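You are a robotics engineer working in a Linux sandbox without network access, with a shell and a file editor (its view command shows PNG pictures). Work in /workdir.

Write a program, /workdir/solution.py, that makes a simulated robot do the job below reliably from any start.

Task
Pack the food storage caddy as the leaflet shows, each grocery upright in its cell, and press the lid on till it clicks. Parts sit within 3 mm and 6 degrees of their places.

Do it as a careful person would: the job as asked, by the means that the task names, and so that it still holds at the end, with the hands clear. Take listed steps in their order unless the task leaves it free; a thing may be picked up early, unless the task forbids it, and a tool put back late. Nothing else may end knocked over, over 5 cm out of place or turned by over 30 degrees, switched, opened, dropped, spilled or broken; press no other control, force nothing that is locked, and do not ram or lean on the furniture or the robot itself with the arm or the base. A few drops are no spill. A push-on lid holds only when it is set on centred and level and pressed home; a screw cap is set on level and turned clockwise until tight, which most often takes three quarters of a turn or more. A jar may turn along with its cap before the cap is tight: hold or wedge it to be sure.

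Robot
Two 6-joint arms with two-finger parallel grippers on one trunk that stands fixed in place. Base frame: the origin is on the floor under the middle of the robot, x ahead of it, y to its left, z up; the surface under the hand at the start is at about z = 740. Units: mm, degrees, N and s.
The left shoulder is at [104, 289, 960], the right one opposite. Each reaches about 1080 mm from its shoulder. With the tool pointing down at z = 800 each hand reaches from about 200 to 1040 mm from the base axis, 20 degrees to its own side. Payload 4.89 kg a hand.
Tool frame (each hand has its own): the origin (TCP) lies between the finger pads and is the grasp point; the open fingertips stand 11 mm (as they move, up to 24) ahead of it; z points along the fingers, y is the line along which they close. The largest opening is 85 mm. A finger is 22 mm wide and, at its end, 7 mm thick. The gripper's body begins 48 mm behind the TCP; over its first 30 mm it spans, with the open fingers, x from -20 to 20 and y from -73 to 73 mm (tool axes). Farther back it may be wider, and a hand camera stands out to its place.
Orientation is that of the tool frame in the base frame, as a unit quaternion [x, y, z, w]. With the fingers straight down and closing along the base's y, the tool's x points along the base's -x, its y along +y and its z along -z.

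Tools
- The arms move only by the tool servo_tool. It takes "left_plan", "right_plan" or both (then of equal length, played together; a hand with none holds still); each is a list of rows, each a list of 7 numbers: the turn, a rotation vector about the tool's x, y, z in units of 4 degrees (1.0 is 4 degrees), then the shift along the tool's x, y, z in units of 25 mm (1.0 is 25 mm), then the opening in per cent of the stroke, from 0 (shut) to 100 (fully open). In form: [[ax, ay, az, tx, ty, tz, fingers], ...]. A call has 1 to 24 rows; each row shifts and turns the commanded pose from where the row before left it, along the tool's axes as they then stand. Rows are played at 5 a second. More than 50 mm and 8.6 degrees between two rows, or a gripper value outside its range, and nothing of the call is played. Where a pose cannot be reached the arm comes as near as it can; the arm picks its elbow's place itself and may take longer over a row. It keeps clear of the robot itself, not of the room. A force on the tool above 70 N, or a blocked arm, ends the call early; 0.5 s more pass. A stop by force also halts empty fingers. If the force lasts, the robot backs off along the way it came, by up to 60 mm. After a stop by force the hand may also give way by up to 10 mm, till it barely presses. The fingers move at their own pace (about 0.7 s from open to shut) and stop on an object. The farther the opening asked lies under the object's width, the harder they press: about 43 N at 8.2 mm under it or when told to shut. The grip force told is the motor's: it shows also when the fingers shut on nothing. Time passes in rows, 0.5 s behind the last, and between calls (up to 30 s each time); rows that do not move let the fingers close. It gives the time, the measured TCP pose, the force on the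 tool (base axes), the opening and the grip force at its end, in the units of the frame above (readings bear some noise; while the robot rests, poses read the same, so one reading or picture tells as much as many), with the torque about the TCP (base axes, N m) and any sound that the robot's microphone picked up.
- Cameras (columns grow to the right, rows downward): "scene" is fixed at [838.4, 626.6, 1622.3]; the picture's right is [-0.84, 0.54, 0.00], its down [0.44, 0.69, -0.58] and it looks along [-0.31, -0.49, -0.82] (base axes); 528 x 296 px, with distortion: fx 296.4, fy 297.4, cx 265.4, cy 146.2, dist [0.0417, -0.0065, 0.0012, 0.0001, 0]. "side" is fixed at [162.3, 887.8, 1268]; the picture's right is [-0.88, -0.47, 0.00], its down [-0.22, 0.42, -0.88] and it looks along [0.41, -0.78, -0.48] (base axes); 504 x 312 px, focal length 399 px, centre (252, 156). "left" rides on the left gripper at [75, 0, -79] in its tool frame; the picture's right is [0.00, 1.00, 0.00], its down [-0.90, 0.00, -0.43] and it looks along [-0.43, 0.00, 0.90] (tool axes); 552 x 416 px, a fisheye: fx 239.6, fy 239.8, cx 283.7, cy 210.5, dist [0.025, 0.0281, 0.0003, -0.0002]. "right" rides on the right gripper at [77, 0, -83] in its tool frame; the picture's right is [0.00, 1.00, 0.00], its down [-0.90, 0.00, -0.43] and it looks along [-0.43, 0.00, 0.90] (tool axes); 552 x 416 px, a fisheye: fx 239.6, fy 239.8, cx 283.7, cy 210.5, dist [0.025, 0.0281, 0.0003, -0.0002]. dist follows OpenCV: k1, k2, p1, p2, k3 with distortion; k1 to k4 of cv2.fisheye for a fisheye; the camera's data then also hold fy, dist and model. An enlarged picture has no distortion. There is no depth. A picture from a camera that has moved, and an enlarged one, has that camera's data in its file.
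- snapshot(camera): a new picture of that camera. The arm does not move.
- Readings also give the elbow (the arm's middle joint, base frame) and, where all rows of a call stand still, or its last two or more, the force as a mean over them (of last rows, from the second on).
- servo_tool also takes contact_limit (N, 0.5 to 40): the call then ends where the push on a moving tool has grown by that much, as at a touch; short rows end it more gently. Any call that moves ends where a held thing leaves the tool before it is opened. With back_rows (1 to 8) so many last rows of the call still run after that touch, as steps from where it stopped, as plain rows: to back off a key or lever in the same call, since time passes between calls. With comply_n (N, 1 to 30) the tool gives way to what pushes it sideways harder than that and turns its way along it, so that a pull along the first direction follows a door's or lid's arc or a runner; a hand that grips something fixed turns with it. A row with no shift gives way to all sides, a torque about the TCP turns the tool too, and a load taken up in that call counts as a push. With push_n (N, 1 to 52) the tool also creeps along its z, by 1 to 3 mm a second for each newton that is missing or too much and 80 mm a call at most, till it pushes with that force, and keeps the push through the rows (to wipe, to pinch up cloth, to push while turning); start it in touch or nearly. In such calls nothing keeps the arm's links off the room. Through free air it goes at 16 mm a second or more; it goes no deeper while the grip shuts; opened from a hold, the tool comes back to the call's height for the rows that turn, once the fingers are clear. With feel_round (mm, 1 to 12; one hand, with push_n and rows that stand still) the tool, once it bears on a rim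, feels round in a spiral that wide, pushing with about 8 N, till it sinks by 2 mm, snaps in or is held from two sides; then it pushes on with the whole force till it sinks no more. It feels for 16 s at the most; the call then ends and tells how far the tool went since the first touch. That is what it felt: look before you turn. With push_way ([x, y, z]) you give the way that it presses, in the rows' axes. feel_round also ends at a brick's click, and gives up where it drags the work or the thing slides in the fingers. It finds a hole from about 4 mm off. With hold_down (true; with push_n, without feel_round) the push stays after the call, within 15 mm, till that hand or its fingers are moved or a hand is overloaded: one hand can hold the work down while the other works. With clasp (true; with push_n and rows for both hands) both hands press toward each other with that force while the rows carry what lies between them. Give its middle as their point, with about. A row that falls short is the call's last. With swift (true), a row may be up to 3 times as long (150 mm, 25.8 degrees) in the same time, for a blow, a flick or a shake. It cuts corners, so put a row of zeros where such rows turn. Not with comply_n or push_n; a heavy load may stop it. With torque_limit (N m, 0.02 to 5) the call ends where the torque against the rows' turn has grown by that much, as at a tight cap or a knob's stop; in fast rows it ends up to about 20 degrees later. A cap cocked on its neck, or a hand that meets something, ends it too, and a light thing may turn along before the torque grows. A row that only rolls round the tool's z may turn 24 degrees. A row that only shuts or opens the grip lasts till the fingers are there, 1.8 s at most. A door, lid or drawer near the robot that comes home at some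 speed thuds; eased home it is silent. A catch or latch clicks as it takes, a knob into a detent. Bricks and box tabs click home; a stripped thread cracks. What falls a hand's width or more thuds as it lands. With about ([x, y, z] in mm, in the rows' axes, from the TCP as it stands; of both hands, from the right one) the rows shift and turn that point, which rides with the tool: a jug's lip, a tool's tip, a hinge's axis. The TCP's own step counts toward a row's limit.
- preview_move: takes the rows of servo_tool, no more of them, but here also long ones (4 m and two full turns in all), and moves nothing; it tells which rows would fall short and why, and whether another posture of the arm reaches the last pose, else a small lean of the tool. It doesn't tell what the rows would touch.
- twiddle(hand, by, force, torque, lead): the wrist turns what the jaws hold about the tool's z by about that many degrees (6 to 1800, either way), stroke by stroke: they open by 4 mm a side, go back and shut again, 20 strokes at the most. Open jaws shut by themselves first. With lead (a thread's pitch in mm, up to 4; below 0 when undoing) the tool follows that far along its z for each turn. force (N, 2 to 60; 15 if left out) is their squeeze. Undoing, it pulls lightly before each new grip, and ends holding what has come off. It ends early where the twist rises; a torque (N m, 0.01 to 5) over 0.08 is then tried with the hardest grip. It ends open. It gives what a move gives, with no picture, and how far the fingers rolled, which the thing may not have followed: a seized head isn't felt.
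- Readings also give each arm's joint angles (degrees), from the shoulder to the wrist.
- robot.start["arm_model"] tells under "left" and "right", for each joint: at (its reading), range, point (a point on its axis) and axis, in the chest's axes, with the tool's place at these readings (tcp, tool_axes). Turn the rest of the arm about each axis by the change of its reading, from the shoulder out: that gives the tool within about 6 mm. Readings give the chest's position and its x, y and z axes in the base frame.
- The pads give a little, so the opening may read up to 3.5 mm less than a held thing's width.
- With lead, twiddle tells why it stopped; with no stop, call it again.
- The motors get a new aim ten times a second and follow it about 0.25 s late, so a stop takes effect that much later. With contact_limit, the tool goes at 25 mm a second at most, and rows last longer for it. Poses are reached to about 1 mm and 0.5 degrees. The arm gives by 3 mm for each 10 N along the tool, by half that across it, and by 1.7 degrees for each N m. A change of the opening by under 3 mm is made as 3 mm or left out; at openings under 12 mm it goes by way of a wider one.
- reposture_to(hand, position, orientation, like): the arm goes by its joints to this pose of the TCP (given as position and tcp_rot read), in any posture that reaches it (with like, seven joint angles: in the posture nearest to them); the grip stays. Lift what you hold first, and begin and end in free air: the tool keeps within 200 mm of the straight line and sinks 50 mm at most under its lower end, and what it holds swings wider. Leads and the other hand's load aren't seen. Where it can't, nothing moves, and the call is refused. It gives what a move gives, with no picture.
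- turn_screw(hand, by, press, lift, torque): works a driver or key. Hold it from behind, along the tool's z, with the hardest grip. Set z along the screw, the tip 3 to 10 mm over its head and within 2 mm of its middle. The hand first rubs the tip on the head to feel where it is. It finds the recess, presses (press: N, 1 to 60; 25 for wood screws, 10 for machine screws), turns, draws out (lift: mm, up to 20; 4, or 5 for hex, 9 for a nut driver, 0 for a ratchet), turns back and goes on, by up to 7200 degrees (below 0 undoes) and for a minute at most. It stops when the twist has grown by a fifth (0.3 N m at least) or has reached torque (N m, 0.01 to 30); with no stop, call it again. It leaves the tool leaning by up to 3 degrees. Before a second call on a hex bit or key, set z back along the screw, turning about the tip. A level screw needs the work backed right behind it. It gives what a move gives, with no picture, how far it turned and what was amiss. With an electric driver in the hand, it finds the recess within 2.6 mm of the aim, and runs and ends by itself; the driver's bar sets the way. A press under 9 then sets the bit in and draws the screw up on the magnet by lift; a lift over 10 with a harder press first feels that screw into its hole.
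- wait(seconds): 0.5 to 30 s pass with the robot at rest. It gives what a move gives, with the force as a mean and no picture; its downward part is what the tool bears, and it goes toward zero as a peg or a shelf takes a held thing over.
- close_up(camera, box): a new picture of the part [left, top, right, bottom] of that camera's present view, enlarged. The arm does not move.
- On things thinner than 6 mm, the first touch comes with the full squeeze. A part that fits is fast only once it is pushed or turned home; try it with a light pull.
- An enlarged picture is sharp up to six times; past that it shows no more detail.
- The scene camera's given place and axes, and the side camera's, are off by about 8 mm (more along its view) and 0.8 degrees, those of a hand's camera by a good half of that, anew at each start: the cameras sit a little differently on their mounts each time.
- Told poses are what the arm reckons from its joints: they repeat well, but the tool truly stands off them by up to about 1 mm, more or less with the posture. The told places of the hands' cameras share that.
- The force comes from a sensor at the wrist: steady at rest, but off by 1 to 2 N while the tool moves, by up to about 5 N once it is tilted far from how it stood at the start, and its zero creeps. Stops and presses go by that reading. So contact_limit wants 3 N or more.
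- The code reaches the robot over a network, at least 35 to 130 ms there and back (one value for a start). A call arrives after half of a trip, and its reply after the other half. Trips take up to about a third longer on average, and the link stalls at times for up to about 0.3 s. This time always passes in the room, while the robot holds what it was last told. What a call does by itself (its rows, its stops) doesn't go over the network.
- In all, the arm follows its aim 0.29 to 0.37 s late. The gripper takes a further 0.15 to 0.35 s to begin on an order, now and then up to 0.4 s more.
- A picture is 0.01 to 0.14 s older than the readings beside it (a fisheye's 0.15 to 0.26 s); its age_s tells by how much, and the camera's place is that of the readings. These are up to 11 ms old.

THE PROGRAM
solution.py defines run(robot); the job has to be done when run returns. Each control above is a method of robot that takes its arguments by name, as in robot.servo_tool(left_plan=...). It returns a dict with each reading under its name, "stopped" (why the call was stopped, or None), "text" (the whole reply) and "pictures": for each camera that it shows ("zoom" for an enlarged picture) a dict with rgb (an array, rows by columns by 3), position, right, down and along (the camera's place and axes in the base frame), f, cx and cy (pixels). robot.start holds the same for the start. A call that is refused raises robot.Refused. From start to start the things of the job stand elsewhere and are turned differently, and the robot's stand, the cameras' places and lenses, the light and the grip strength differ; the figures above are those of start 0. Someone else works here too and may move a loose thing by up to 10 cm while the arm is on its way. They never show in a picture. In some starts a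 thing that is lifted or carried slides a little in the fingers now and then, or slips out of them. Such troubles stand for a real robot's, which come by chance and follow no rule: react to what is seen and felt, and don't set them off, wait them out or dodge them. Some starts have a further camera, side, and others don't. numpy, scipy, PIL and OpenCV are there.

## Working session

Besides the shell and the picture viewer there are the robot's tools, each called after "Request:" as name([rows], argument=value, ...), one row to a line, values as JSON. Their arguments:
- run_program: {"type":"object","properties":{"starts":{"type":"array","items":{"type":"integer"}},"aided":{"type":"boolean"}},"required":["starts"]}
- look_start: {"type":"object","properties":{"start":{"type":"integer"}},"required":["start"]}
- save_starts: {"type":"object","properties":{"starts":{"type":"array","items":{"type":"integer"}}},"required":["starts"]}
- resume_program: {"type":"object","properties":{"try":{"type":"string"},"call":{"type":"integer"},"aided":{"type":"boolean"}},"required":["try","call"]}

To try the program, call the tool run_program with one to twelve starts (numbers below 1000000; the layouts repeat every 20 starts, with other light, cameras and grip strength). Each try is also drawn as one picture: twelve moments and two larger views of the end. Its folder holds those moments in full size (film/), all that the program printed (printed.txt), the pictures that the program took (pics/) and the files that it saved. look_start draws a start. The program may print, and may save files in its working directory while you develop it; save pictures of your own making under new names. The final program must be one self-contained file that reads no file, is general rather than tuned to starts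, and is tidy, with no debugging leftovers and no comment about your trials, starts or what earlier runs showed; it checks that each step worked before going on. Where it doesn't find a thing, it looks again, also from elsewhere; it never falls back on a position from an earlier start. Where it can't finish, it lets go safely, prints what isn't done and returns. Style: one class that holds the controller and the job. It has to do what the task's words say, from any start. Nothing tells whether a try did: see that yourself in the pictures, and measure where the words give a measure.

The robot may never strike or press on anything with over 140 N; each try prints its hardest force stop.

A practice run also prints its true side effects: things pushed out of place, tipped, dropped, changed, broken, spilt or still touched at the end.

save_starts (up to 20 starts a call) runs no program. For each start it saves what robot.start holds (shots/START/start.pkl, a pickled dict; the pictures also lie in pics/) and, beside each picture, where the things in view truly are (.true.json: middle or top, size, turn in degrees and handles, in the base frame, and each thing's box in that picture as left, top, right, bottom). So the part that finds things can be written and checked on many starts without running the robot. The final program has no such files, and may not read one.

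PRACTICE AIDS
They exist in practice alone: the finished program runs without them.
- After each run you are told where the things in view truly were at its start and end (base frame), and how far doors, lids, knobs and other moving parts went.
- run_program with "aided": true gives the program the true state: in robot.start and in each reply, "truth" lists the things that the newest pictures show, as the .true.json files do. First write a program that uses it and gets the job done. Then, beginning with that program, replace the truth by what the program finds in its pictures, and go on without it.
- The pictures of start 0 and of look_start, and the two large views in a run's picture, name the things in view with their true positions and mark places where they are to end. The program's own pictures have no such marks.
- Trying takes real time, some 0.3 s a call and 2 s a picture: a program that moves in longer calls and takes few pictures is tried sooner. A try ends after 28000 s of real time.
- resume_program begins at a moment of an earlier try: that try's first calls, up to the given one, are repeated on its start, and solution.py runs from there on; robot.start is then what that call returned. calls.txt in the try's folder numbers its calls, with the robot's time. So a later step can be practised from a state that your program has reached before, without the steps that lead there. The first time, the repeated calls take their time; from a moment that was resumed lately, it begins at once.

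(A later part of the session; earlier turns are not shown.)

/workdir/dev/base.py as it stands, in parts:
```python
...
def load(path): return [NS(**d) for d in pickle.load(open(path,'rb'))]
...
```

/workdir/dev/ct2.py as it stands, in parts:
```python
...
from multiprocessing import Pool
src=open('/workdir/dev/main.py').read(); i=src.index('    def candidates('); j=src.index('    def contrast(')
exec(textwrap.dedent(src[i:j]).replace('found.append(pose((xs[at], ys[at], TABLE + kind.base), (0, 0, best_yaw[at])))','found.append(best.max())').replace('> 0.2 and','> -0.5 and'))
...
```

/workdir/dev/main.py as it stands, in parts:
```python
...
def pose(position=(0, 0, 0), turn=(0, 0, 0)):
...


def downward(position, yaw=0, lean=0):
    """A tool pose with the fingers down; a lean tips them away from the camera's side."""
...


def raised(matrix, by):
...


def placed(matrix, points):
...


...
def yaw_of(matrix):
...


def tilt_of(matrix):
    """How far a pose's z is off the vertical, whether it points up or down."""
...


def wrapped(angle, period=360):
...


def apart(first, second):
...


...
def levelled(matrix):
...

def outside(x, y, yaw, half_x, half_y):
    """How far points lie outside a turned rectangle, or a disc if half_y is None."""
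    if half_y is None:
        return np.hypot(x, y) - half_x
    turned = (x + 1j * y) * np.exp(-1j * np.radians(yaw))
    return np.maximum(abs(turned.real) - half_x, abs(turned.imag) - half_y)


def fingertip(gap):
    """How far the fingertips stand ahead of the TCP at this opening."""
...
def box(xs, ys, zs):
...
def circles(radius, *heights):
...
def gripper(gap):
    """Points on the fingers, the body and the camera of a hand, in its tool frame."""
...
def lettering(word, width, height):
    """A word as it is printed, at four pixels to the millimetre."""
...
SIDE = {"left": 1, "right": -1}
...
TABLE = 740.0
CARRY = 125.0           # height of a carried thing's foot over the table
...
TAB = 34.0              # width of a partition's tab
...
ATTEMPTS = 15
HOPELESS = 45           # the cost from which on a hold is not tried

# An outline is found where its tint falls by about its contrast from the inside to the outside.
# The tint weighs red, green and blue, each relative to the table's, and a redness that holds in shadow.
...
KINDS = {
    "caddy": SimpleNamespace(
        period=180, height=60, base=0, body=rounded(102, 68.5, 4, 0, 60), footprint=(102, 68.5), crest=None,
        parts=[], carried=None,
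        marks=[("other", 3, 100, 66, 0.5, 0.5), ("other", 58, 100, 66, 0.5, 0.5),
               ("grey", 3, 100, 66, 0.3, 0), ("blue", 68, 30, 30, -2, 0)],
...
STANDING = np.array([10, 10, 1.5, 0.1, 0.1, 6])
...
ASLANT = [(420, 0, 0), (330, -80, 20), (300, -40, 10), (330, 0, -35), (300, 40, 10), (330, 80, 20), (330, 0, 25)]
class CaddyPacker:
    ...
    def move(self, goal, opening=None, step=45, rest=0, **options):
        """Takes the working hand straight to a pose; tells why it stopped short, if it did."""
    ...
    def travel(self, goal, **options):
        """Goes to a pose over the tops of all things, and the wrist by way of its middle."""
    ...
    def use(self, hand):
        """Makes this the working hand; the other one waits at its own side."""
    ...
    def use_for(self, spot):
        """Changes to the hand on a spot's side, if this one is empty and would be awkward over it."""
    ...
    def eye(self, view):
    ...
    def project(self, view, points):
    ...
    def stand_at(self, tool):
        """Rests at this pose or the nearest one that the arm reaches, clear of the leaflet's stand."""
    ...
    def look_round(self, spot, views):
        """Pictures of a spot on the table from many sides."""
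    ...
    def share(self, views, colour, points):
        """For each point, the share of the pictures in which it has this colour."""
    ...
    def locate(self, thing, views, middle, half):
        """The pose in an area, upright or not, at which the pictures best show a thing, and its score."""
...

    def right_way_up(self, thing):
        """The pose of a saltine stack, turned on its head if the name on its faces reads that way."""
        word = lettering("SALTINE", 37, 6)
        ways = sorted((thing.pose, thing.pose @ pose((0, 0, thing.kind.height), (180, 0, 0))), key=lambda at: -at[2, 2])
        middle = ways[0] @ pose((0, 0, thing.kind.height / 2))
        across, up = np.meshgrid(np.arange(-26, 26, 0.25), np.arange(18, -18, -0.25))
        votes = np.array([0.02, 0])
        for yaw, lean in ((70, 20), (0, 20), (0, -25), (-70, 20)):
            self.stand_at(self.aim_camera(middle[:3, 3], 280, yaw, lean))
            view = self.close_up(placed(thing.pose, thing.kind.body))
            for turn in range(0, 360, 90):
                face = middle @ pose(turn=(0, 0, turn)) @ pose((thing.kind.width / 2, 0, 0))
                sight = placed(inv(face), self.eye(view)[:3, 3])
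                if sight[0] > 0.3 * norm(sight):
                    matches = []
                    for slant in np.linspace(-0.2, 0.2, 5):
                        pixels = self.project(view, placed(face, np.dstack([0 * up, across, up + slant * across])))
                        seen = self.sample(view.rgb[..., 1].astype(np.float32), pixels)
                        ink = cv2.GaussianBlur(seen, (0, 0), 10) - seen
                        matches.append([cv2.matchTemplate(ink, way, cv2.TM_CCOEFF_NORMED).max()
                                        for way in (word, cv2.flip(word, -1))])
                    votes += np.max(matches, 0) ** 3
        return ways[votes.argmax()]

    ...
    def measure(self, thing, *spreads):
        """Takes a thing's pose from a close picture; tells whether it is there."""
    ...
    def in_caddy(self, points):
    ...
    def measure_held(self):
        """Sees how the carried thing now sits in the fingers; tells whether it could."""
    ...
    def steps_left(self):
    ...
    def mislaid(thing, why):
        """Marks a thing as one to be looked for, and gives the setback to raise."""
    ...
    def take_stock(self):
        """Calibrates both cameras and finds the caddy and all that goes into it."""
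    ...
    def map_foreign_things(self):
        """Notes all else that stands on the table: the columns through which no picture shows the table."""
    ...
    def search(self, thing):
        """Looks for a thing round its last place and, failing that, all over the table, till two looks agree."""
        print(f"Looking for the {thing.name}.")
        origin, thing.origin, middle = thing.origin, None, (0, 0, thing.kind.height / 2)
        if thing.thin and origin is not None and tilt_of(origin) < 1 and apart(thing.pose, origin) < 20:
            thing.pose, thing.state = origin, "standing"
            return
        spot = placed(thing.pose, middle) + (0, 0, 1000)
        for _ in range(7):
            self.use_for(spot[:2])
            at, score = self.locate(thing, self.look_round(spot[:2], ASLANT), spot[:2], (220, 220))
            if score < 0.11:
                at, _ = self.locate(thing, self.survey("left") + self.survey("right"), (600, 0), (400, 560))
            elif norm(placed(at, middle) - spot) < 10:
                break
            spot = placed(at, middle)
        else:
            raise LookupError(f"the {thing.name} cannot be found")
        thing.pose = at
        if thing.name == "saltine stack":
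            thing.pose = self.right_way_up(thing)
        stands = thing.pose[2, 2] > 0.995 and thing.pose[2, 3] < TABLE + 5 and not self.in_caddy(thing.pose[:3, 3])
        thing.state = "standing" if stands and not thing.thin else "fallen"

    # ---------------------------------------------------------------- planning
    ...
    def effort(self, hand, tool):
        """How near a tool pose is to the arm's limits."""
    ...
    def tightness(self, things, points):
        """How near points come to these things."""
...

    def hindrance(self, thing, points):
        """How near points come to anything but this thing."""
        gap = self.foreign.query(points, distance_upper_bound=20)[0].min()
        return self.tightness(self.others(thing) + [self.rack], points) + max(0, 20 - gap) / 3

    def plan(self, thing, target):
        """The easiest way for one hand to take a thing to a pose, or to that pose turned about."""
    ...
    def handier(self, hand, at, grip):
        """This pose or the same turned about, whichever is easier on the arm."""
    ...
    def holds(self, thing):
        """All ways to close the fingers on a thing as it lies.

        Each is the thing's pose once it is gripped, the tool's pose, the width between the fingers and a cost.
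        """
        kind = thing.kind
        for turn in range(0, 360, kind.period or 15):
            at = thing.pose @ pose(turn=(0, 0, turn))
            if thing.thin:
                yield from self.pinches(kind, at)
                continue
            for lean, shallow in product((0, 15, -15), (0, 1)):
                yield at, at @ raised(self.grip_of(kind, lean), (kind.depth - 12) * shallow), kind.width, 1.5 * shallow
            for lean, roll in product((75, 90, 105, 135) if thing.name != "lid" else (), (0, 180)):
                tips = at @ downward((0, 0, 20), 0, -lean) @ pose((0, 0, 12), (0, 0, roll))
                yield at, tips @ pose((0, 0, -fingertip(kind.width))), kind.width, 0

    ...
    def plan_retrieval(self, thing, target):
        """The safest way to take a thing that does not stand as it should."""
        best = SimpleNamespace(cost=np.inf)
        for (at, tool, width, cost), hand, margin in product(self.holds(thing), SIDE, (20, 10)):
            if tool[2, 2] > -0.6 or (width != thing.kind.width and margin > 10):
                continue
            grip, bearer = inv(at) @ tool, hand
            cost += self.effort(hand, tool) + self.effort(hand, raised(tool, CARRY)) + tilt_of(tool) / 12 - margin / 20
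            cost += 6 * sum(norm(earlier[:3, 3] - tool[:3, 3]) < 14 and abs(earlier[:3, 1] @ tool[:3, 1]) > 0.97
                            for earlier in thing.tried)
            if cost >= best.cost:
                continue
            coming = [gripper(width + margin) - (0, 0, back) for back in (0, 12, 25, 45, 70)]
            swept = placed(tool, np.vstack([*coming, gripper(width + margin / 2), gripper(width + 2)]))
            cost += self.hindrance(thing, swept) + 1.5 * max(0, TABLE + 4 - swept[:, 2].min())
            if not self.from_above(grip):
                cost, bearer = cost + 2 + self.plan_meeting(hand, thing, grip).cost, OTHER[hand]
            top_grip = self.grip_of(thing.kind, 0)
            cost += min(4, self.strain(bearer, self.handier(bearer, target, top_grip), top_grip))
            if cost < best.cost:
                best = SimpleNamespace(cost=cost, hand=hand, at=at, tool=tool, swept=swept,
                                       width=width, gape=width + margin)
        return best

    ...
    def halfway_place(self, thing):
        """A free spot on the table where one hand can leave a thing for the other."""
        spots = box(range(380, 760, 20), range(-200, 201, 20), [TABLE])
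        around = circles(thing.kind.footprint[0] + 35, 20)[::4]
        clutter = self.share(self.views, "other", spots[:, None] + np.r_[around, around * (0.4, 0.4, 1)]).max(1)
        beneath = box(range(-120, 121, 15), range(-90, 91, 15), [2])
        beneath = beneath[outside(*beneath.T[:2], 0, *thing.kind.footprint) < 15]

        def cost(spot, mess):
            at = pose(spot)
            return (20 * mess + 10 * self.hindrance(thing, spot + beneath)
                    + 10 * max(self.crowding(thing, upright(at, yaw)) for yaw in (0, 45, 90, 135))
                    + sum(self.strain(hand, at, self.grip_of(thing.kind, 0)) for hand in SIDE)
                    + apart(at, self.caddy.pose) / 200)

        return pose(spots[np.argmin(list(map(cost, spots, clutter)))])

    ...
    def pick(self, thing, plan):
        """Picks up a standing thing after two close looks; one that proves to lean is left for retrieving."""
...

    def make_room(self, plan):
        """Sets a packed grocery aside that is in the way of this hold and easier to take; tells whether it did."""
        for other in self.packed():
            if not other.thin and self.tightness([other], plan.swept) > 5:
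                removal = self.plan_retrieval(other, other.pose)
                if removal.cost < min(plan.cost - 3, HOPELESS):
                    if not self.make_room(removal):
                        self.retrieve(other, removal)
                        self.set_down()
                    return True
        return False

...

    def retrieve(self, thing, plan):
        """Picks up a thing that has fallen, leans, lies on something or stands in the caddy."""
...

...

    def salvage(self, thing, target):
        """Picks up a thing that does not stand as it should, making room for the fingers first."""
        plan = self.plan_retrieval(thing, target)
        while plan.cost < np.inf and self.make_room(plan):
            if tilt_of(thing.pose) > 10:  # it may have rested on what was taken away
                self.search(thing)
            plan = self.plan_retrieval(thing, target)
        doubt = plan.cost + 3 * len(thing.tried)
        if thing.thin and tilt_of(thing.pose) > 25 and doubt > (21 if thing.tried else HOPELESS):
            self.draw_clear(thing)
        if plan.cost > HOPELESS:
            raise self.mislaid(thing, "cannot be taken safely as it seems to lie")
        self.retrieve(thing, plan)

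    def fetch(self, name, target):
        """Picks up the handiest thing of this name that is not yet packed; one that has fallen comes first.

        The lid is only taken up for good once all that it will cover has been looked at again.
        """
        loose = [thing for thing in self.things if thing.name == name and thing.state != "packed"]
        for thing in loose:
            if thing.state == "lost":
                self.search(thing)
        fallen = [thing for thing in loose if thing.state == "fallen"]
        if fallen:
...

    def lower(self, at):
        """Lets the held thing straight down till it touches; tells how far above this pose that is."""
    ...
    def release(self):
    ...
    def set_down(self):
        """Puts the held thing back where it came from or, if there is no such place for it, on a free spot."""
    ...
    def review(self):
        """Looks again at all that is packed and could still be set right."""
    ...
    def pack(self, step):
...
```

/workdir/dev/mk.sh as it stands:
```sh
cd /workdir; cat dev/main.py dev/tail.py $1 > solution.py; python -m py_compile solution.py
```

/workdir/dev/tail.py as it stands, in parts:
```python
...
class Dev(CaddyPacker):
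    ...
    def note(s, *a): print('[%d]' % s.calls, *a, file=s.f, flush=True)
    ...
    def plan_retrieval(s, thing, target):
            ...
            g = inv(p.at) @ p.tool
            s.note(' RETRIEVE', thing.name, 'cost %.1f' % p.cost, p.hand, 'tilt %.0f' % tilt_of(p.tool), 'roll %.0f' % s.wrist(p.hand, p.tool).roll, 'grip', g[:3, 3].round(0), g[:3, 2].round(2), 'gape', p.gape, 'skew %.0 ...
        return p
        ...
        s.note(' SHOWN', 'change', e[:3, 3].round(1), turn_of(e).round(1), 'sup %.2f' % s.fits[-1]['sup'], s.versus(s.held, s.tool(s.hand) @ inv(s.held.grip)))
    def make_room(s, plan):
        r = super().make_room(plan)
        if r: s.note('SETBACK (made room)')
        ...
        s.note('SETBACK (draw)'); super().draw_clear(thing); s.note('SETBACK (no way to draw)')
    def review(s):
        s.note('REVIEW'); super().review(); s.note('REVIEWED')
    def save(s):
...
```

```bash
cd /workdir && cat > /tmp/v.py <<'E'
import sys,pickle,numpy as np,cv2
sys.path.insert(0,'dev')
import main as M
from types import SimpleNamespace as S
st=pickle.load(open('shots/0/start.pkl','rb'))
p=M.CaddyPacker(S(start=st,Refused=Exception))
d=pickle.load(open('runs/034_start71/fits.pkl','rb'))
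p.mount=d['mount'];p.bracket=d['bracket']
l=d['located'][9]; ims=[]
for v in l['views']:
    v=S(**v); c=p.project(v,M.placed(l['at'],(0,0,43))); 
    ims.append(cv2.resize(cv2.getRectSubPix(v.rgb,(100,100),tuple(map(float,c))),(200,200),interpolation=cv2.INTER_CUBIC))
row=np.hstack(ims)
z=[cv2.resize(d['fits'][i]['view']['rgb'],(350,300)) for i in (124,125,128,136)]
cv2.imwrite('/tmp/v.png',np.vstack([row,np.hstack(z)])[...,::-1])
E
python /tmp/v.py
```

```text
(no output)
```

View /tmp/v.png

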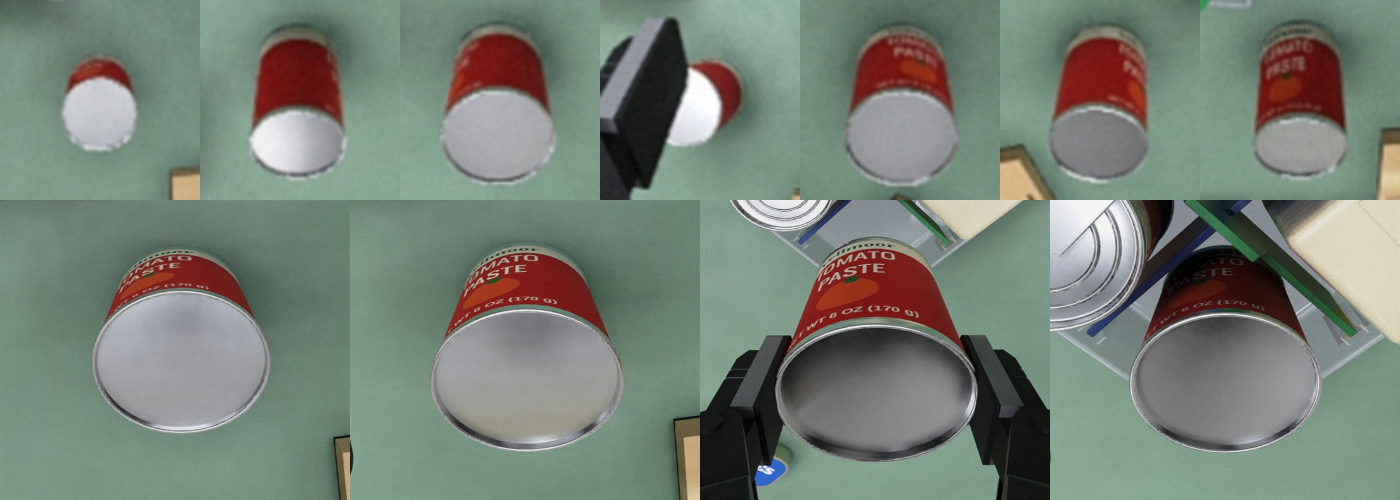

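```bash
cd /workdir && cat > dev/canloc.py <<'E'
import sys,pickle,glob,os,numpy as np
sys.path.insert(0,'dev')
import main as M
from types import SimpleNamespace as S
np.set_printoptions(suppress=True,precision=0,linewidth=200)
st=pickle.load(open('shots/0/start.pkl','rb'))
K=M.KINDS['can']; base=K.parts[:3]
V={'two':base+[("grey",M.circles(25,0.5)[::3])],
   'two+red':base+[base[0],("grey",M.circles(25,0.5)[::3])],
   'old':base}
part=int(sys.argv[1]); n=0
for r in sorted(glob.glob('runs/*/fits.pkl'),reverse=True):
    if 'Looking for the can' not in open(os.path.dirname(r)+'/printed.txt').read() and 'LOCATE' not in open(os.path.dirname(r)+'/log.txt').read(): continue
    if not any('LOCATE' in l and ' can ' in l for l in open(os.path.dirname(r)+'/log.txt')): continue
    n+=1
    if n%2!=part: continue
    d=pickle.load(open(r,'rb'))
    p=M.CaddyPacker(S(start=st,Refused=Exception))
    p.mount=d['mount'];p.bracket=d['bracket'];p.table_colour=d['table'];p.hand='left'
    p.views=[S(held=None,**v) for v in d['views']]; first=True; last=None
    for i,l in enumerate(d.get('located',[])):
        if l['name']!='can' or not l['truth'] or 'known' not in l or 'rack' not in l: continue
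        mk=lambda name,at,state='standing':S(name=name,kind=M.KINDS[name],pose=at,thin='partition' in name,state=state,step=None,origin=None,tried=[])
        p.things=[mk(n_,at) for n_,at in l['known']]; p.things.insert(1,mk('can',l['at'],'lost')); p.caddy=p.things[0]
        p.rack=S(kind=M.RACK,pose=l['rack'])
        if first: p.map_foreign_things(); first=False
        views=[S(held=None,**v) for v in l['views']]
        mid=M.placed(l['at'],(0,0,43)); t=min([t for t in l['truth'] if 'paste can' in t['name']],key=lambda t:np.linalg.norm(t['centre']-mid))
        if last is not None and np.allclose(last,t['centre'],atol=2) and t.get('tilt',0)<170: continue
        last=t['centre']; out=[]
        for k,parts in V.items():
            if k=='old': at,sc=l['at'],l['score']
            else: K.parts=parts; at,sc=p.locate(p.things[1],views,l['middle'],l['half'])
            out.append('%s %.2f t%3.0f e%.0f'%(k,sc,np.degrees(np.arccos(np.clip(at[2,2],-1,1))),np.linalg.norm(t['centre']-M.placed(at,(0,0,43)))))
        print(r[5:16],i,'true',t.get('tilt'),'z',t['centre'][2],' | '.join(out),flush=True)
E
(timeout 560 python dev/canloc.py 0 > /tmp/c0.txt 2>&1 &) ; timeout 560 python dev/canloc.py 1 > /tmp/c1.txt 2>&1; sleep 5; cat /tmp/c0.txt /tmp/c1.txt | cut -c1-150
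```

```text
033_start76 8 true 0 z 783.0 two 0.30 t  1 e1 | two+red 0.31 t  1 e1 | old 0.36 t  1 e1
033_start76 10 true 0 z 783.0 two 0.28 t  2 e1 | two+red 0.30 t  1 e1 | old 0.35 t  2 e2
033_start74 10 true 0 z 783.0 two 0.27 t  2 e2 | two+red 0.28 t  1 e2 | old 0.33 t  1 e2
020_start32 4 true 0 z 787.0 two 0.09 t165 e13 | two+red 0.09 t175 e1 | old 0.10 t  4 e8
019_start3/ 6 true 90 z 766.0 two 0.33 t 90 e1 | two+red 0.38 t 90 e1 | old 0.45 t 90 e1
019_start12 12 true 90 z 766.0 two 0.27 t 91 e1 | two+red 0.33 t 90 e1 | old 0.39 t 88 e2
019_start12 14 true 90 z 766.0 two 0.32 t 91 e1 | two+red 0.37 t 90 e0 | old 0.43 t 89 e1
019_start12 16 true 90 z 766.0 two 0.33 t 92 e2 | two+red 0.38 t 90 e1 | old 0.44 t 89 e1
018_start29 2 true 0 z 787.0 two 0.15 t 10 e8 | two+red 0.13 t  5 e2 | old 0.18 t  1 e2
018_start29 5 true 0 z 787.0 two 0.15 t  5 e4 | two+red 0.14 t  3 e2 | old 0.19 t  2 e1
018_start29 8 true 0 z 783.0 two 0.27 t  1 e2 | two+red 0.29 t  1 e2 | old 0.34 t  1 e2
017_start25 0 true 0 z 783.0 two 0.30 t  2 e1 | two+red 0.29 t  2 e1 | old 0.39 t  1 e1
017_start20 4 true 90 z 766.0 two 0.43 t 92 e2 | two+red 0.49 t 91 e1 | old 0.58 t 88 e2
017_start20 6 true 0 z 787.0 two 0.17 t  7 e5 | two+red 0.13 t  2 e6 | old 0.08 t126 e48
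034_start71 8 true 180 z 783.0 two 0.23 t  5 e3 | two+red 0.24 t  5 e2 | old 0.29 t  5 e3
034_start71 9 true 180 z 783.0 two 0.20 t  5 e3 | two+red 0.24 t178 e1 | old 0.25 t  5 e3
034_start71 10 true 180 z 783.0 two 0.23 t178 e1 | two+red 0.25 t178 e1 | old 0.25 t  4 e2
034_start71 11 true 180 z 783.0 two 0.20 t  5 e3 | two+red 0.25 t178 e1 | old 0.25 t  5 e3
033_start75 10 true 40 z 814.0 two 0.28 t 39 e1 | two+red 0.31 t 39 e1 | old 0.36 t 39 e1
020_start36 4 true 69 z 821.0 two 0.23 t 71 e1 | two+red 0.30 t 70 e1 | old 0.38 t 69 e1
020_start36 6 true 0 z 787.0 two 0.18 t 14 e8 | two+red 0.14 t  9 e5 | old 0.19 t  4 e3
020_start36 10 true 35 z 821.0 two 0.19 t 33 e1 | two+red 0.24 t 34 e1 | old 0.35 t 36 e1
019_start30 4 true 0 z 783.0 two 0.31 t  1 e1 | two+red 0.32 t  1 e1 | old 0.41 t  0 e1
019_start30 6 true 0 z 783.0 two 0.30 t  2 e1 | two+red 0.30 t  1 e1 | old 0.35 t  0 e1
019_start27 8 true 90 z 766.0 two 0.22 t 93 e2 | two+red 0.27 t 92 e2 | old 0.34 t 89 e1
018_start30 0 true 0 z 783.0 two 0.32 t  1 e1 | two+red 0.34 t  1 e1 | old 0.41 t  0 e1
018_start30 2 true 0 z 783.0 two 0.29 t  2 e1 | two+red 0.28 t  2 e1 | old 0.32 t  1 e1
018_start21 0 true 0 z 787.0 two 0.17 t  9 e5 | two+red 0.15 t  2 e2 | old 0.23 t  2 e1
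018_start21 4 true 0 z 783.0 two 0.27 t  1 e0 | two+red 0.29 t  1 e0 | old 0.33 t  1 e1
018_start21 6 true 0 z 783.0 two 0.25 t  1 e1 | two+red 0.27 t  1 e1 | old 0.30 t  1 e1
018_start21 8 true 0 z 783.0 two 0.27 t  1 e1 | two+red 0.28 t  2 e1 | old 0.33 t  1 e1
018_start21 10 true 0 z 783.0 two 0.25 t  1 e1 | two+red 0.27 t  2 e1 | old 0.32 t  0 e1
017_start23 0 true 0 z 783.0 two 0.28 t  2 e2 | two+red 0.29 t  2 e1 | old 0.34 t  1 e0
016_start1/ 4 true 90 z 766.0 two 0.44 t 92 e2 | two+red 0.51 t 91 e1 | old 0.58 t 88 e1
```

```bash
cd /workdir && cat > /tmp/p.py <<'E'
s=open('dev/main.py').read()
def rep(a,b):
    global s
    assert s.count(a)==1,(s.count(a),a)
    s=s.replace(a,b)
rep('''    def right_way_up(self, thing):
        """The pose of a saltine stack, turned on its head if the name on its faces reads that way."""
        word = lettering("SALTINE", 37, 6)
        ways = sorted((thing.pose, thing.pose @ pose((0, 0, thing.kind.height), (180, 0, 0))), key=lambda at: -at[2, 2])
''','''    def redness_of_band(self, can, views):
        """How red a can is just under the end taken for its top, where its label has a cream band."""
        band = placed(can.pose, circles(26, 73, 77))
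        outward = circles(1, 0, 0) @ can.pose[:3, :3].T
        reds, weights = [], []
        for view in views:
            sight = self.eye(view)[:3, 3] - band
            reds.append(self.share([view], "red", band)[0])
            weights.append(np.maximum(1e-6, (outward * sight).sum(1) / norm(sight, axis=1) - 0.3))
        return np.average(reds, weights=weights)

    def right_way_up(self, thing):
        """The pose of a saltine stack, turned on its head if the name on its faces reads that way."""
        word = lettering("SALTINE", 37, 6)
        ways = sorted((thing.pose, upended(thing)), key=lambda at: -at[2, 2])
''')
rep('''def outside(x, y, yaw''','''def upended(thing):
    return thing.pose @ pose((0, 0, thing.kind.height), (180, 0, 0))


def outside(x, y, yaw''')
open('dev/main.py','w').write(s)
E
python /tmp/p.py; cat > dev/canband.py <<'E'
import sys,pickle,glob,os,numpy as np
sys.path.insert(0,'dev')
import main as M
from types import SimpleNamespace as S
st=pickle.load(open('shots/0/start.pkl','rb'))
K=M.KINDS['can']; rows=[]
for r in sorted(glob.glob('runs/*/fits.pkl'),reverse=True):
    lg=os.path.dirname(r)+'/log.txt'
    if not os.path.exists(lg) or not any('LOCATE' in l and ' can ' in l for l in open(lg)): continue
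    d=pickle.load(open(r,'rb'))
    p=M.CaddyPacker(S(start=st,Refused=Exception))
    p.mount=d['mount'];p.bracket=d['bracket'];p.table_colour=d['table'];p.hand='left'
    for i,l in enumerate(d.get('located',[])):
        if l['name']!='can' or not l['truth']: continue
        views=[S(held=None,**v) for v in l['views']]
        mid=M.placed(l['at'],(0,0,43)); t=min([t for t in l['truth'] if 'paste can' in t['name']],key=lambda t:np.linalg.norm(t['centre']-mid))
        e=np.linalg.norm(t['centre']-mid)
        if e>10: continue
        c=S(pose=l['at'],kind=K); a=p.redness_of_band(c,views); c.pose=M.upended(c); b=p.redness_of_band(c,views)
        rows.append('%s/%d t%s z%d e%.0f %.2f %.2f'%(r[5:16].replace('_start','.').strip('/'),i,t.get('tilt'),t['centre'][2],e,a,b))
for i in range(0,len(rows),4): print(' | '.join(rows[i:i+4]))
E
timeout 560 python dev/canband.py
```

```text
Traceback (most recent call last):
  File "/workdir/dev/canband.py", line 19, in <module>
    c=S(pose=l['at'],kind=K); a=p.redness_of_band(c,views); c.pose=M.upended(c); b=p.redness_of_band(c,views)
                                ~~~~~~~~~~~~~~~~~^^^^^^^^^
  File "/workdir/dev/main.py", line 652, in redness_of_band
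    weights.append(np.maximum(1e-6, (outward * sight).sum(1) / norm(sight, axis=1) - 0.3))
                                     ~~~~~~~~^~~~~~~
ValueError: operands could not be broadcast together with shapes (32,3) (96,3) 
```

```bash
cd /workdir && sed -i 's|outward = circles(1, 0, 0) @ can.pose\[:3, :3\].T|outward = circles(26, 0, 0) @ can.pose[:3, :3].T / 26|' dev/main.py && timeout 560 python dev/canband.py
```

```text
034.71/8 t180 z783 e3 0.98 0.04 | 034.71/9 t180 z783 e3 0.87 0.02 | 034.71/10 t180 z783 e2 0.95 0.00 | 034.71/11 t180 z783 e3 0.88 0.04
033.76/8 t0 z783 e1 0.00 1.00 | 033.76/9 t0 z783 e1 0.00 1.00 | 033.76/10 t0 z783 e2 0.00 1.00 | 033.76/11 t0 z783 e1 0.00 1.00
033.75/10 t40 z814 e1 0.00 0.68 | 033.75/11 t40 z814 e1 0.00 0.74 | 033.74/10 t0 z783 e2 0.00 0.86 | 033.74/11 t0 z783 e1 0.00 1.00
020.36/4 t69 z821 e1 0.00 1.00 | 020.36/5 t69 z821 e1 0.00 1.00 | 020.36/6 t0 z787 e3 0.00 0.00 | 020.36/7 t0 z787 e4 0.00 0.00
020.36/8 t0 z787 e2 0.00 0.00 | 020.36/9 t0 z787 e3 0.00 0.00 | 020.36/10 t35 z821 e1 0.00 0.87 | 020.36/11 t35 z821 e1 0.00 0.85
020.32/4 t0 z787 e8 0.00 0.00 | 020.32/5 t0 z787 e4 0.00 0.00 | 020.32/7 t0 z787 e4 0.00 0.00 | 020.32/9 t0 z787 e5 0.00 0.00
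020.32/10 t0 z787 e2 0.00 0.02 | 020.32/11 t0 z787 e4 0.00 0.00 | 020.32/13 t0 z787 e4 0.00 0.00 | 019.30/4 t0 z783 e1 0.00 0.99
019.30/5 t0 z783 e1 0.00 1.00 | 019.30/6 t0 z783 e1 0.00 0.60 | 019.30/7 t0 z783 e1 0.00 0.92 | 019.3/6 t90 z766 e1 0.00 0.82
019.3/7 t90 z766 e2 0.00 0.92 | 019.27/8 t90 z766 e1 0.00 0.97 | 019.27/9 t90 z766 e1 0.00 0.96 | 019.12/12 t90 z766 e2 0.00 0.86
019.12/13 t90 z766 e1 0.00 0.86 | 019.12/14 t90 z766 e1 0.00 0.86 | 019.12/15 t90 z766 e1 0.00 0.85 | 019.12/16 t90 z766 e1 0.00 0.85
019.12/17 t90 z766 e2 0.00 0.84 | 018.30/0 t0 z783 e1 0.00 1.00 | 018.30/1 t0 z783 e1 0.00 0.99 | 018.30/2 t0 z783 e1 0.00 0.61
018.30/3 t0 z783 e1 0.00 0.95 | 018.29/2 t0 z787 e2 0.00 0.00 | 018.29/3 t0 z787 e1 0.00 0.00 | 018.29/4 t0 z787 e2 0.00 0.00
018.29/5 t0 z787 e1 0.00 0.04 | 018.29/6 t0 z787 e1 0.00 0.00 | 018.29/7 t0 z787 e2 0.00 0.04 | 018.29/8 t0 z783 e2 0.00 0.99
018.29/9 t0 z783 e2 0.00 0.99 | 018.21/0 t0 z787 e1 0.00 0.00 | 018.21/1 t0 z787 e0 0.00 0.00 | 018.21/2 t0 z787 e1 0.00 0.00
018.21/3 t0 z787 e1 0.00 0.00 | 018.21/4 t0 z783 e1 0.00 0.86 | 018.21/5 t0 z783 e1 0.00 0.97 | 018.21/6 t0 z783 e1 0.00 0.93
018.21/7 t0 z783 e1 0.00 0.95 | 018.21/8 t0 z783 e1 0.00 0.93 | 018.21/9 t0 z783 e1 0.00 0.94 | 018.21/10 t0 z783 e1 0.00 0.93
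018.21/11 t0 z783 e1 0.00 0.94 | 017.25/0 t0 z783 e1 0.00 0.96 | 017.25/1 t0 z783 e1 0.00 1.00 | 017.23/0 t0 z783 e0 0.00 0.99
017.23/1 t0 z783 e1 0.00 1.00 | 017.20/4 t90 z766 e2 0.00 1.00 | 017.20/5 t90 z766 e4 0.00 1.00 | 017.20/7 t0 z787 e1 0.00 0.00
017.20/8 t0 z787 e3 0.00 0.00 | 016.1/4 t90 z766 e1 0.00 1.00 | 016.1/5 t90 z766 e2 0.00 1.00
```

```bash
cd /workdir && cat > /tmp/p.py <<'E'
s=open('dev/main.py').read()
def rep(a,b,n=1):
    global s
    assert s.count(a)==n,(s.count(a),a)
    s=s.replace(a,b)
rep('''            at, score = self.locate(thing, self.look_round(spot[:2], ASLANT), spot[:2], (220, 220))
''','''            views = self.look_round(spot[:2], ASLANT)
            at, score = self.locate(thing, views, spot[:2], (220, 220))
''')
rep('''            thing.pose = self.right_way_up(thing)
''','''            thing.pose = self.right_way_up(thing)
        elif thing.name == "can" and self.redness_of_band(thing, views) > 0.3:
            thing.pose = upended(thing)
''')
rep("kind.width, 1.5 * shallow","kind.width, 3 * shallow")
rep('''HOPELESS = 45           # the cost from which on a hold is not tried
''','''HOPELESS = 45           # the cost from which on a hold is not tried
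GROCERIES = ("saltine stack", "can", "jar")
''')
rep('''    def hindrance(self, thing, points):
        """How near points come to anything but this thing."""
        gap = self.foreign.query(points, distance_upper_bound=20)[0].min()
        return self.tightness(self.others(thing) + [self.rack], points) + max(0, 20 - gap) / 3
''','''    def hindrance(self, things, points):
        """How near points come to these things, to the partitions' rack or to anything foreign."""
        gap = self.foreign.query(points, distance_upper_bound=20)[0].min()
        return self.tightness(things + [self.rack], points) + max(0, 20 - gap) / 3

    @staticmethod
    def movable(thing):
        return thing.name in GROCERIES and thing.state == "standing"
''')
rep('''        """The safest way to take a thing that does not stand as it should."""
        best = SimpleNamespace(cost=np.inf)
''','''        """The safest way to take a thing that does not stand as it should; loose groceries may have to yield."""
        best = SimpleNamespace(cost=np.inf)
        fixed = [other for other in self.others(thing) if not self.movable(other)]
''')
rep('''            cost += self.hindrance(thing, swept) + 1.5 * max(0, TABLE + 4 - swept[:, 2].min())
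''','''            squeeze = self.hindrance(fixed, swept)
            cost += squeeze + 1.5 * max(0, TABLE + 4 - swept[:, 2].min())
            cost += sum(min(6, self.tightness([other], swept)) for other in filter(self.movable, self.others(thing)))
''')
rep('''tool=tool, swept=swept,
''','''tool=tool, swept=swept, squeeze=squeeze,
''')
rep('''        """A free spot on the table where one hand can leave a thing for the other."""
''','''        """A free spot on the table, away from what has fallen, where either hand can take a thing up again."""
''')
rep('''            return (20 * mess + 10 * self.hindrance(thing, spot + beneath)
''','''            return (20 * mess + 10 * self.hindrance(others, spot + beneath)
                    + sum(max(0, 170 - apart(at, other.pose)) / 2 for other in others if other.state == "fallen")
''')
rep('''*thing.kind.footprint) < 15]

''','''*thing.kind.footprint) < 15]
        others = self.others(thing)

''')
a=s.index("    def make_room(self, plan):"); b=s.index("    def retrieve(self, thing, plan):")
s=s[:a]+'''    def make_room(self, thing, plan):
        """Sets a grocery aside that is in the way of this hold on a thing; tells whether it did."""
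        for other in self.others(thing):
            if other.name not in GROCERIES or other.state == "fallen" or self.tightness([other], plan.swept) < 5:
                continue
            if self.movable(other):
                removal = self.plan(other, self.halfway_place(other))
                if removal.cost == np.inf:
                    continue
                self.pick(other, removal)
            else:
                removal = self.plan_retrieval(other, other.pose)
                if removal.cost > min(plan.cost - 3, HOPELESS):
                    continue
                if self.make_room(other, removal):
                    return True
                self.retrieve(other, removal)
            other.origin = None
            self.set_down()
            return True
        return False

    def drag(self, thing, tips, shift):
        """Sets the closed fingertips on a fallen thing, at the best of these tool poses, and draws them along."""
        hand, tool = min(product(SIDE, tips), key=lambda pair: sum(
            self.effort(pair[0], at) + self.hindrance(self.others(thing), placed(at, gripper(0)) + (0, 0, 10))
            for at in (pair[1], pose(shift / 2) @ pair[1], pose(shift) @ pair[1])))
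        self.use(hand)
        thing.state, thing.tried = "lost", []
        self.travel(raised(tool, 70), opening=0, rest=2)
        if not self.move(raised(tool, 12), step=4, contact_limit=5):
            self.move(raised(tool, -6), step=1.2, contact_limit=4)
        self.move(pose(shift) @ self.aim[hand], step=4, push_n=6, contact_limit=15)
        self.move(raised(self.tool(hand), 70), step=15)
        raise RuntimeError(f"the {thing.name} had to be drawn clear")

    def draw_clear(self, thing):
        """Draws a fallen partition into the open, if it has room to move."""
        face = placed(thing.pose, box(np.linspace(-1, 1, 21) * thing.kind.footprint[0], [0], (0, 50))) + (0, 0, 10)
        heading = np.degrees(np.arctan2(thing.pose[1, 0], thing.pose[0, 0]))
        hold = downward((*placed(thing.pose, (0, 0, 65))[:2], TABLE + 40), heading + 90)
        room = placed(hold, np.r_[gripper(TAB + 30), box((-30, 30), (-30, 0, 30), [20])])
        leeway, others = np.minimum(self.foreign.query(face)[0], 25), self.others(thing)
        ways = [way for way in np.vstack([circles(length, 0)[::2] for length in (15, 30, 55, 80)])
                if (self.in_caddy(face + way) == self.in_caddy(face.mean(0))).all()
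                and (self.foreign.query(face + way)[0] > leeway - 5).all()]
        if ways:
            shift = min(ways, key=lambda way: self.hindrance(others, room + way) + abs(norm(way) - 55) / 40
                        + self.hindrance(others, np.r_[face + way, face + way / 2]))
            self.drag(thing, [downward(placed(thing.pose, (along, 0, 44)) + (0, 0, fingertip(0)), yaw)
                              for along, yaw in product((-40, 40), range(-90, 91, 15))], shift)

    def roll_clear(self, thing):
        """Rolls or slides a lying grocery sideways, away from what leaves the fingers no room, if it can."""
        kind, middle = thing.kind, placed(thing.pose, (0, 0, thing.kind.height / 2))
        heading = np.degrees(np.arctan2(thing.pose[1, 2], thing.pose[0, 2]))
        aside = downward(middle, heading)[:3, 1]
        room = middle + box(range(-45, 46, 5), range(-45, 46, 5), [0]) @ downward(middle, heading)[:3, :3].T
        body = middle + (room - middle) * (1 - 0.45 * abs(aside))
        for way in sorted((aside, -aside), key=lambda way: self.hindrance(self.others(thing), room + 30 * way))[:1]:
            pass

'''+s[b:]
open('dev/main.py','w').write(s)
E
python /tmp/p.py && grep -n "def roll_clear" dev/main.py
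```

```text
1196:    def roll_clear(self, thing):
```

```bash
cd /workdir && cat > /tmp/p.py <<'E'
s=open('dev/main.py').read()
def rep(a,b,n=1):
    global s
    assert s.count(a)==n,(s.count(a),a)
    s=s.replace(a,b)
a=s.index("    def roll_clear(self, thing):"); b=s.index("    def retrieve(self, thing, plan):")
s=s[:a]+'''    def roll_clear(self, thing):
        """Rolls or slides a grocery that lies on the table away from what leaves the fingers no room, if it can."""
        kind, others = thing.kind, self.others(thing)
        heading = np.degrees(np.arctan2(thing.pose[1, 2], thing.pose[0, 2]))
        middle = placed(thing.pose, (0, 0, kind.height / 2))
        lane = box(range(26, 57, 3), range(-40, 41, 10), [-16])
        room = placed(downward((26, 0, 0), 90), gripper(kind.width + 20))
        ways = [way for way in (pose(middle, (0, 0, heading + turn)) for turn in (90, -90))
                if self.hindrance(others, placed(way, lane)) < 5]
        if ways and middle[2] < TABLE + 32:
            way = min(ways, key=lambda way: self.hindrance(others, placed(way, room)))
            tips = [way @ downward((-9, 0, kind.width / 2 + fingertip(0)), yaw) for yaw in (0, 180)]
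            self.drag(thing, tips, way[:3, 0] * (32 if kind.period else 52))  # a round one rolls half as far

'''+s[b:]
a=s.index("    def salvage(self, thing, target):"); b=s.index("        self.retrieve(thing, plan)\n",a)
s=s[:a]+'''    def salvage(self, thing, target):
        """Picks up a thing that does not stand as it should, making room for the fingers first."""
        plan = self.plan_retrieval(thing, target)
        for _ in range(6):
            if plan.cost == np.inf or not self.make_room(thing, plan):
                break
            if 10 < tilt_of(thing.pose) < 85:  # it may have rested on what was taken away
                self.search(thing)
            plan = self.plan_retrieval(thing, target)
        doubt = 3 * len(thing.tried)
        if thing.thin and tilt_of(thing.pose) > 25 and plan.cost + doubt > (21 if doubt else HOPELESS):
            self.draw_clear(thing)
        if thing.name in GROCERIES and plan.squeeze + doubt > 7:
            self.roll_clear(thing)
        if plan.cost > HOPELESS:
            raise self.mislaid(thing, "cannot be taken safely as it seems to lie")
'''+s[b:]
rep('''        best = SimpleNamespace(cost=np.inf)
        fixed = ''','''        best = SimpleNamespace(cost=np.inf, squeeze=np.inf)
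        fixed = ''')
rep('''        loose = [thing for thing in self.things if thing.name == name and thing.state != "packed"]
        for thing in loose:
            if thing.state == "lost":
                self.search(thing)
''','''        for thing in self.things:
            if thing.state == "lost":
                self.search(thing)
        loose = [thing for thing in self.things if thing.name == name and thing.state != "packed"]
''')
open('dev/main.py','w').write(s)
t=open('dev/tail.py').read()
t=t.replace("def make_room(s, plan):\n        r = super().make_room(plan)","def make_room(s, thing, plan):\n        r = super().make_room(thing, plan)")
t=t.replace("    def review(s):","    def roll_clear(s, thing):\n        s.note('SETBACK (roll)'); super().roll_clear(thing); s.note('SETBACK (no way to roll)')\n    def review(s):")
t=t.replace("'tight %.1f' % s.tightness(s.others(thing) + [s.rack], p.swept)","'squeeze %.1f' % p.squeeze")
open('dev/tail.py','w').write(t)
E
python /tmp/p.py && python -m py_compile dev/main.py && awk 'length>120{print FILENAME": "FNR}' dev/main.py; grep -n "hindrance(" dev/main.py | cut -c1-140
cat > dev/x_wall.py <<'E'

class Wall(Dev):
    most = 12
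    def lay(s, name, wall):
        thing = next(t for t in s.things if t.name == name and not getattr(t, 'done', 0)); thing.done = 1
        hx, hy = wall.kind.footprint; r = thing.kind.footprint[0]; best = None
        for side, d, x0 in product((1, -1), (1, -1), (-70, -50, -30)):
            at = levelled(wall.pose) @ pose((d * x0, side * (hy + r + 2), 0)); at[2, 3] = TABLE
            strip = placed(at, box(np.arange(-50, 120, 8) * d, np.arange(-10, 60, 8) * side, [5]))
            c = s.hindrance([o for o in s.others(thing) if o is not wall], strip)
            p = s.plan(thing, at)
            if best is None or c + p.cost < best[0]: best = (c + p.cost, at, d, p)
        _, at, d, p = best; s.note('LAY', name, wall.name, best[0], at[:3, 3])
        if best[0] > 8: return None
        s.pick(thing, p); t = s.handier(s.hand, at, thing.grip); s.travel(raised(t, CARRY) @ thing.grip, rest=2); s.measure_held()
        s.travel(raised(t, CARRY) @ thing.grip, rest=2); s.lower(t); s.release()
        yaw = wrapped(yaw_of(at), 180); z = 72 + fingertip(0)
        a = downward(placed(at, (-d * 48, 0, z)), yaw); b = downward(placed(at, (d * 25, 0, z)), yaw)
        s.travel(raised(a, 60), opening=0, rest=3, roughly=True); s.move(a, step=15); s.move(b, step=20); s.move(raised(b, 80), rest=4)
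        thing.state = 'lost'; thing.pose = at @ pose((d * 60, 0, 0)); thing.origin = None
        return thing
    def test(s):
        s.take_stock(); lid = s.things[-1]; s.use_for(lid.pose[:2, 3])
        s.stand_at(downward((*lid.pose[:2, 3], 930))); s.measure(lid, STANDING)
        order = [('can', s.caddy), ('saltine stack', lid), ('jar', s.caddy), ('can', lid), ('saltine stack', s.caddy)]
        k = int(abs(s.caddy.pose[0, 3])) % 5; done = 0
        for name, wall in order[k:] + order[:k]:
            if done == 3: break
            try: thing = s.lay(name, wall)
            except s.setbacks as e: s.note('SETBACK lay', e); thing = None
            if not thing: continue
            done += 1; s.nsearch = 0; s.most = 5
            step = next(st for st in s.steps_left() if st.name == name)
            while thing.state != 'packed' and step.attempts < 6: s.pack(step)
            print(name, 'at', wall.name, thing.state, step.attempts)
def run(robot):
    d = Wall(robot)
    try: d.test()
    except Exception: d.note(traceback.format_exc()); print(traceback.format_exc()[-200:])
    d.save()
E
sh dev/mk.sh dev/x_wall.py
```

```text
977:    def hindrance(self, things, points):
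1049:            squeeze = self.hindrance(fixed, swept)
1097:            return (20 * mess + 10 * self.hindrance(others, spot + beneath)
1169:            self.effort(pair[0], at) + self.hindrance(self.others(thing), placed(at, gripper(0)) + (0, 0, 10))
1191:            shift = min(ways, key=lambda way: self.hindrance(others, room + way) + abs(norm(way) - 55) / 40
1192:                        + self.hindrance(others, np.r_[face + way, face + way / 2]))
1204:                if self.hindrance(others, placed(way, lane)) < 5]
1206:            way = min(ways, key=lambda way: self.hindrance(others, placed(way, room)))
```

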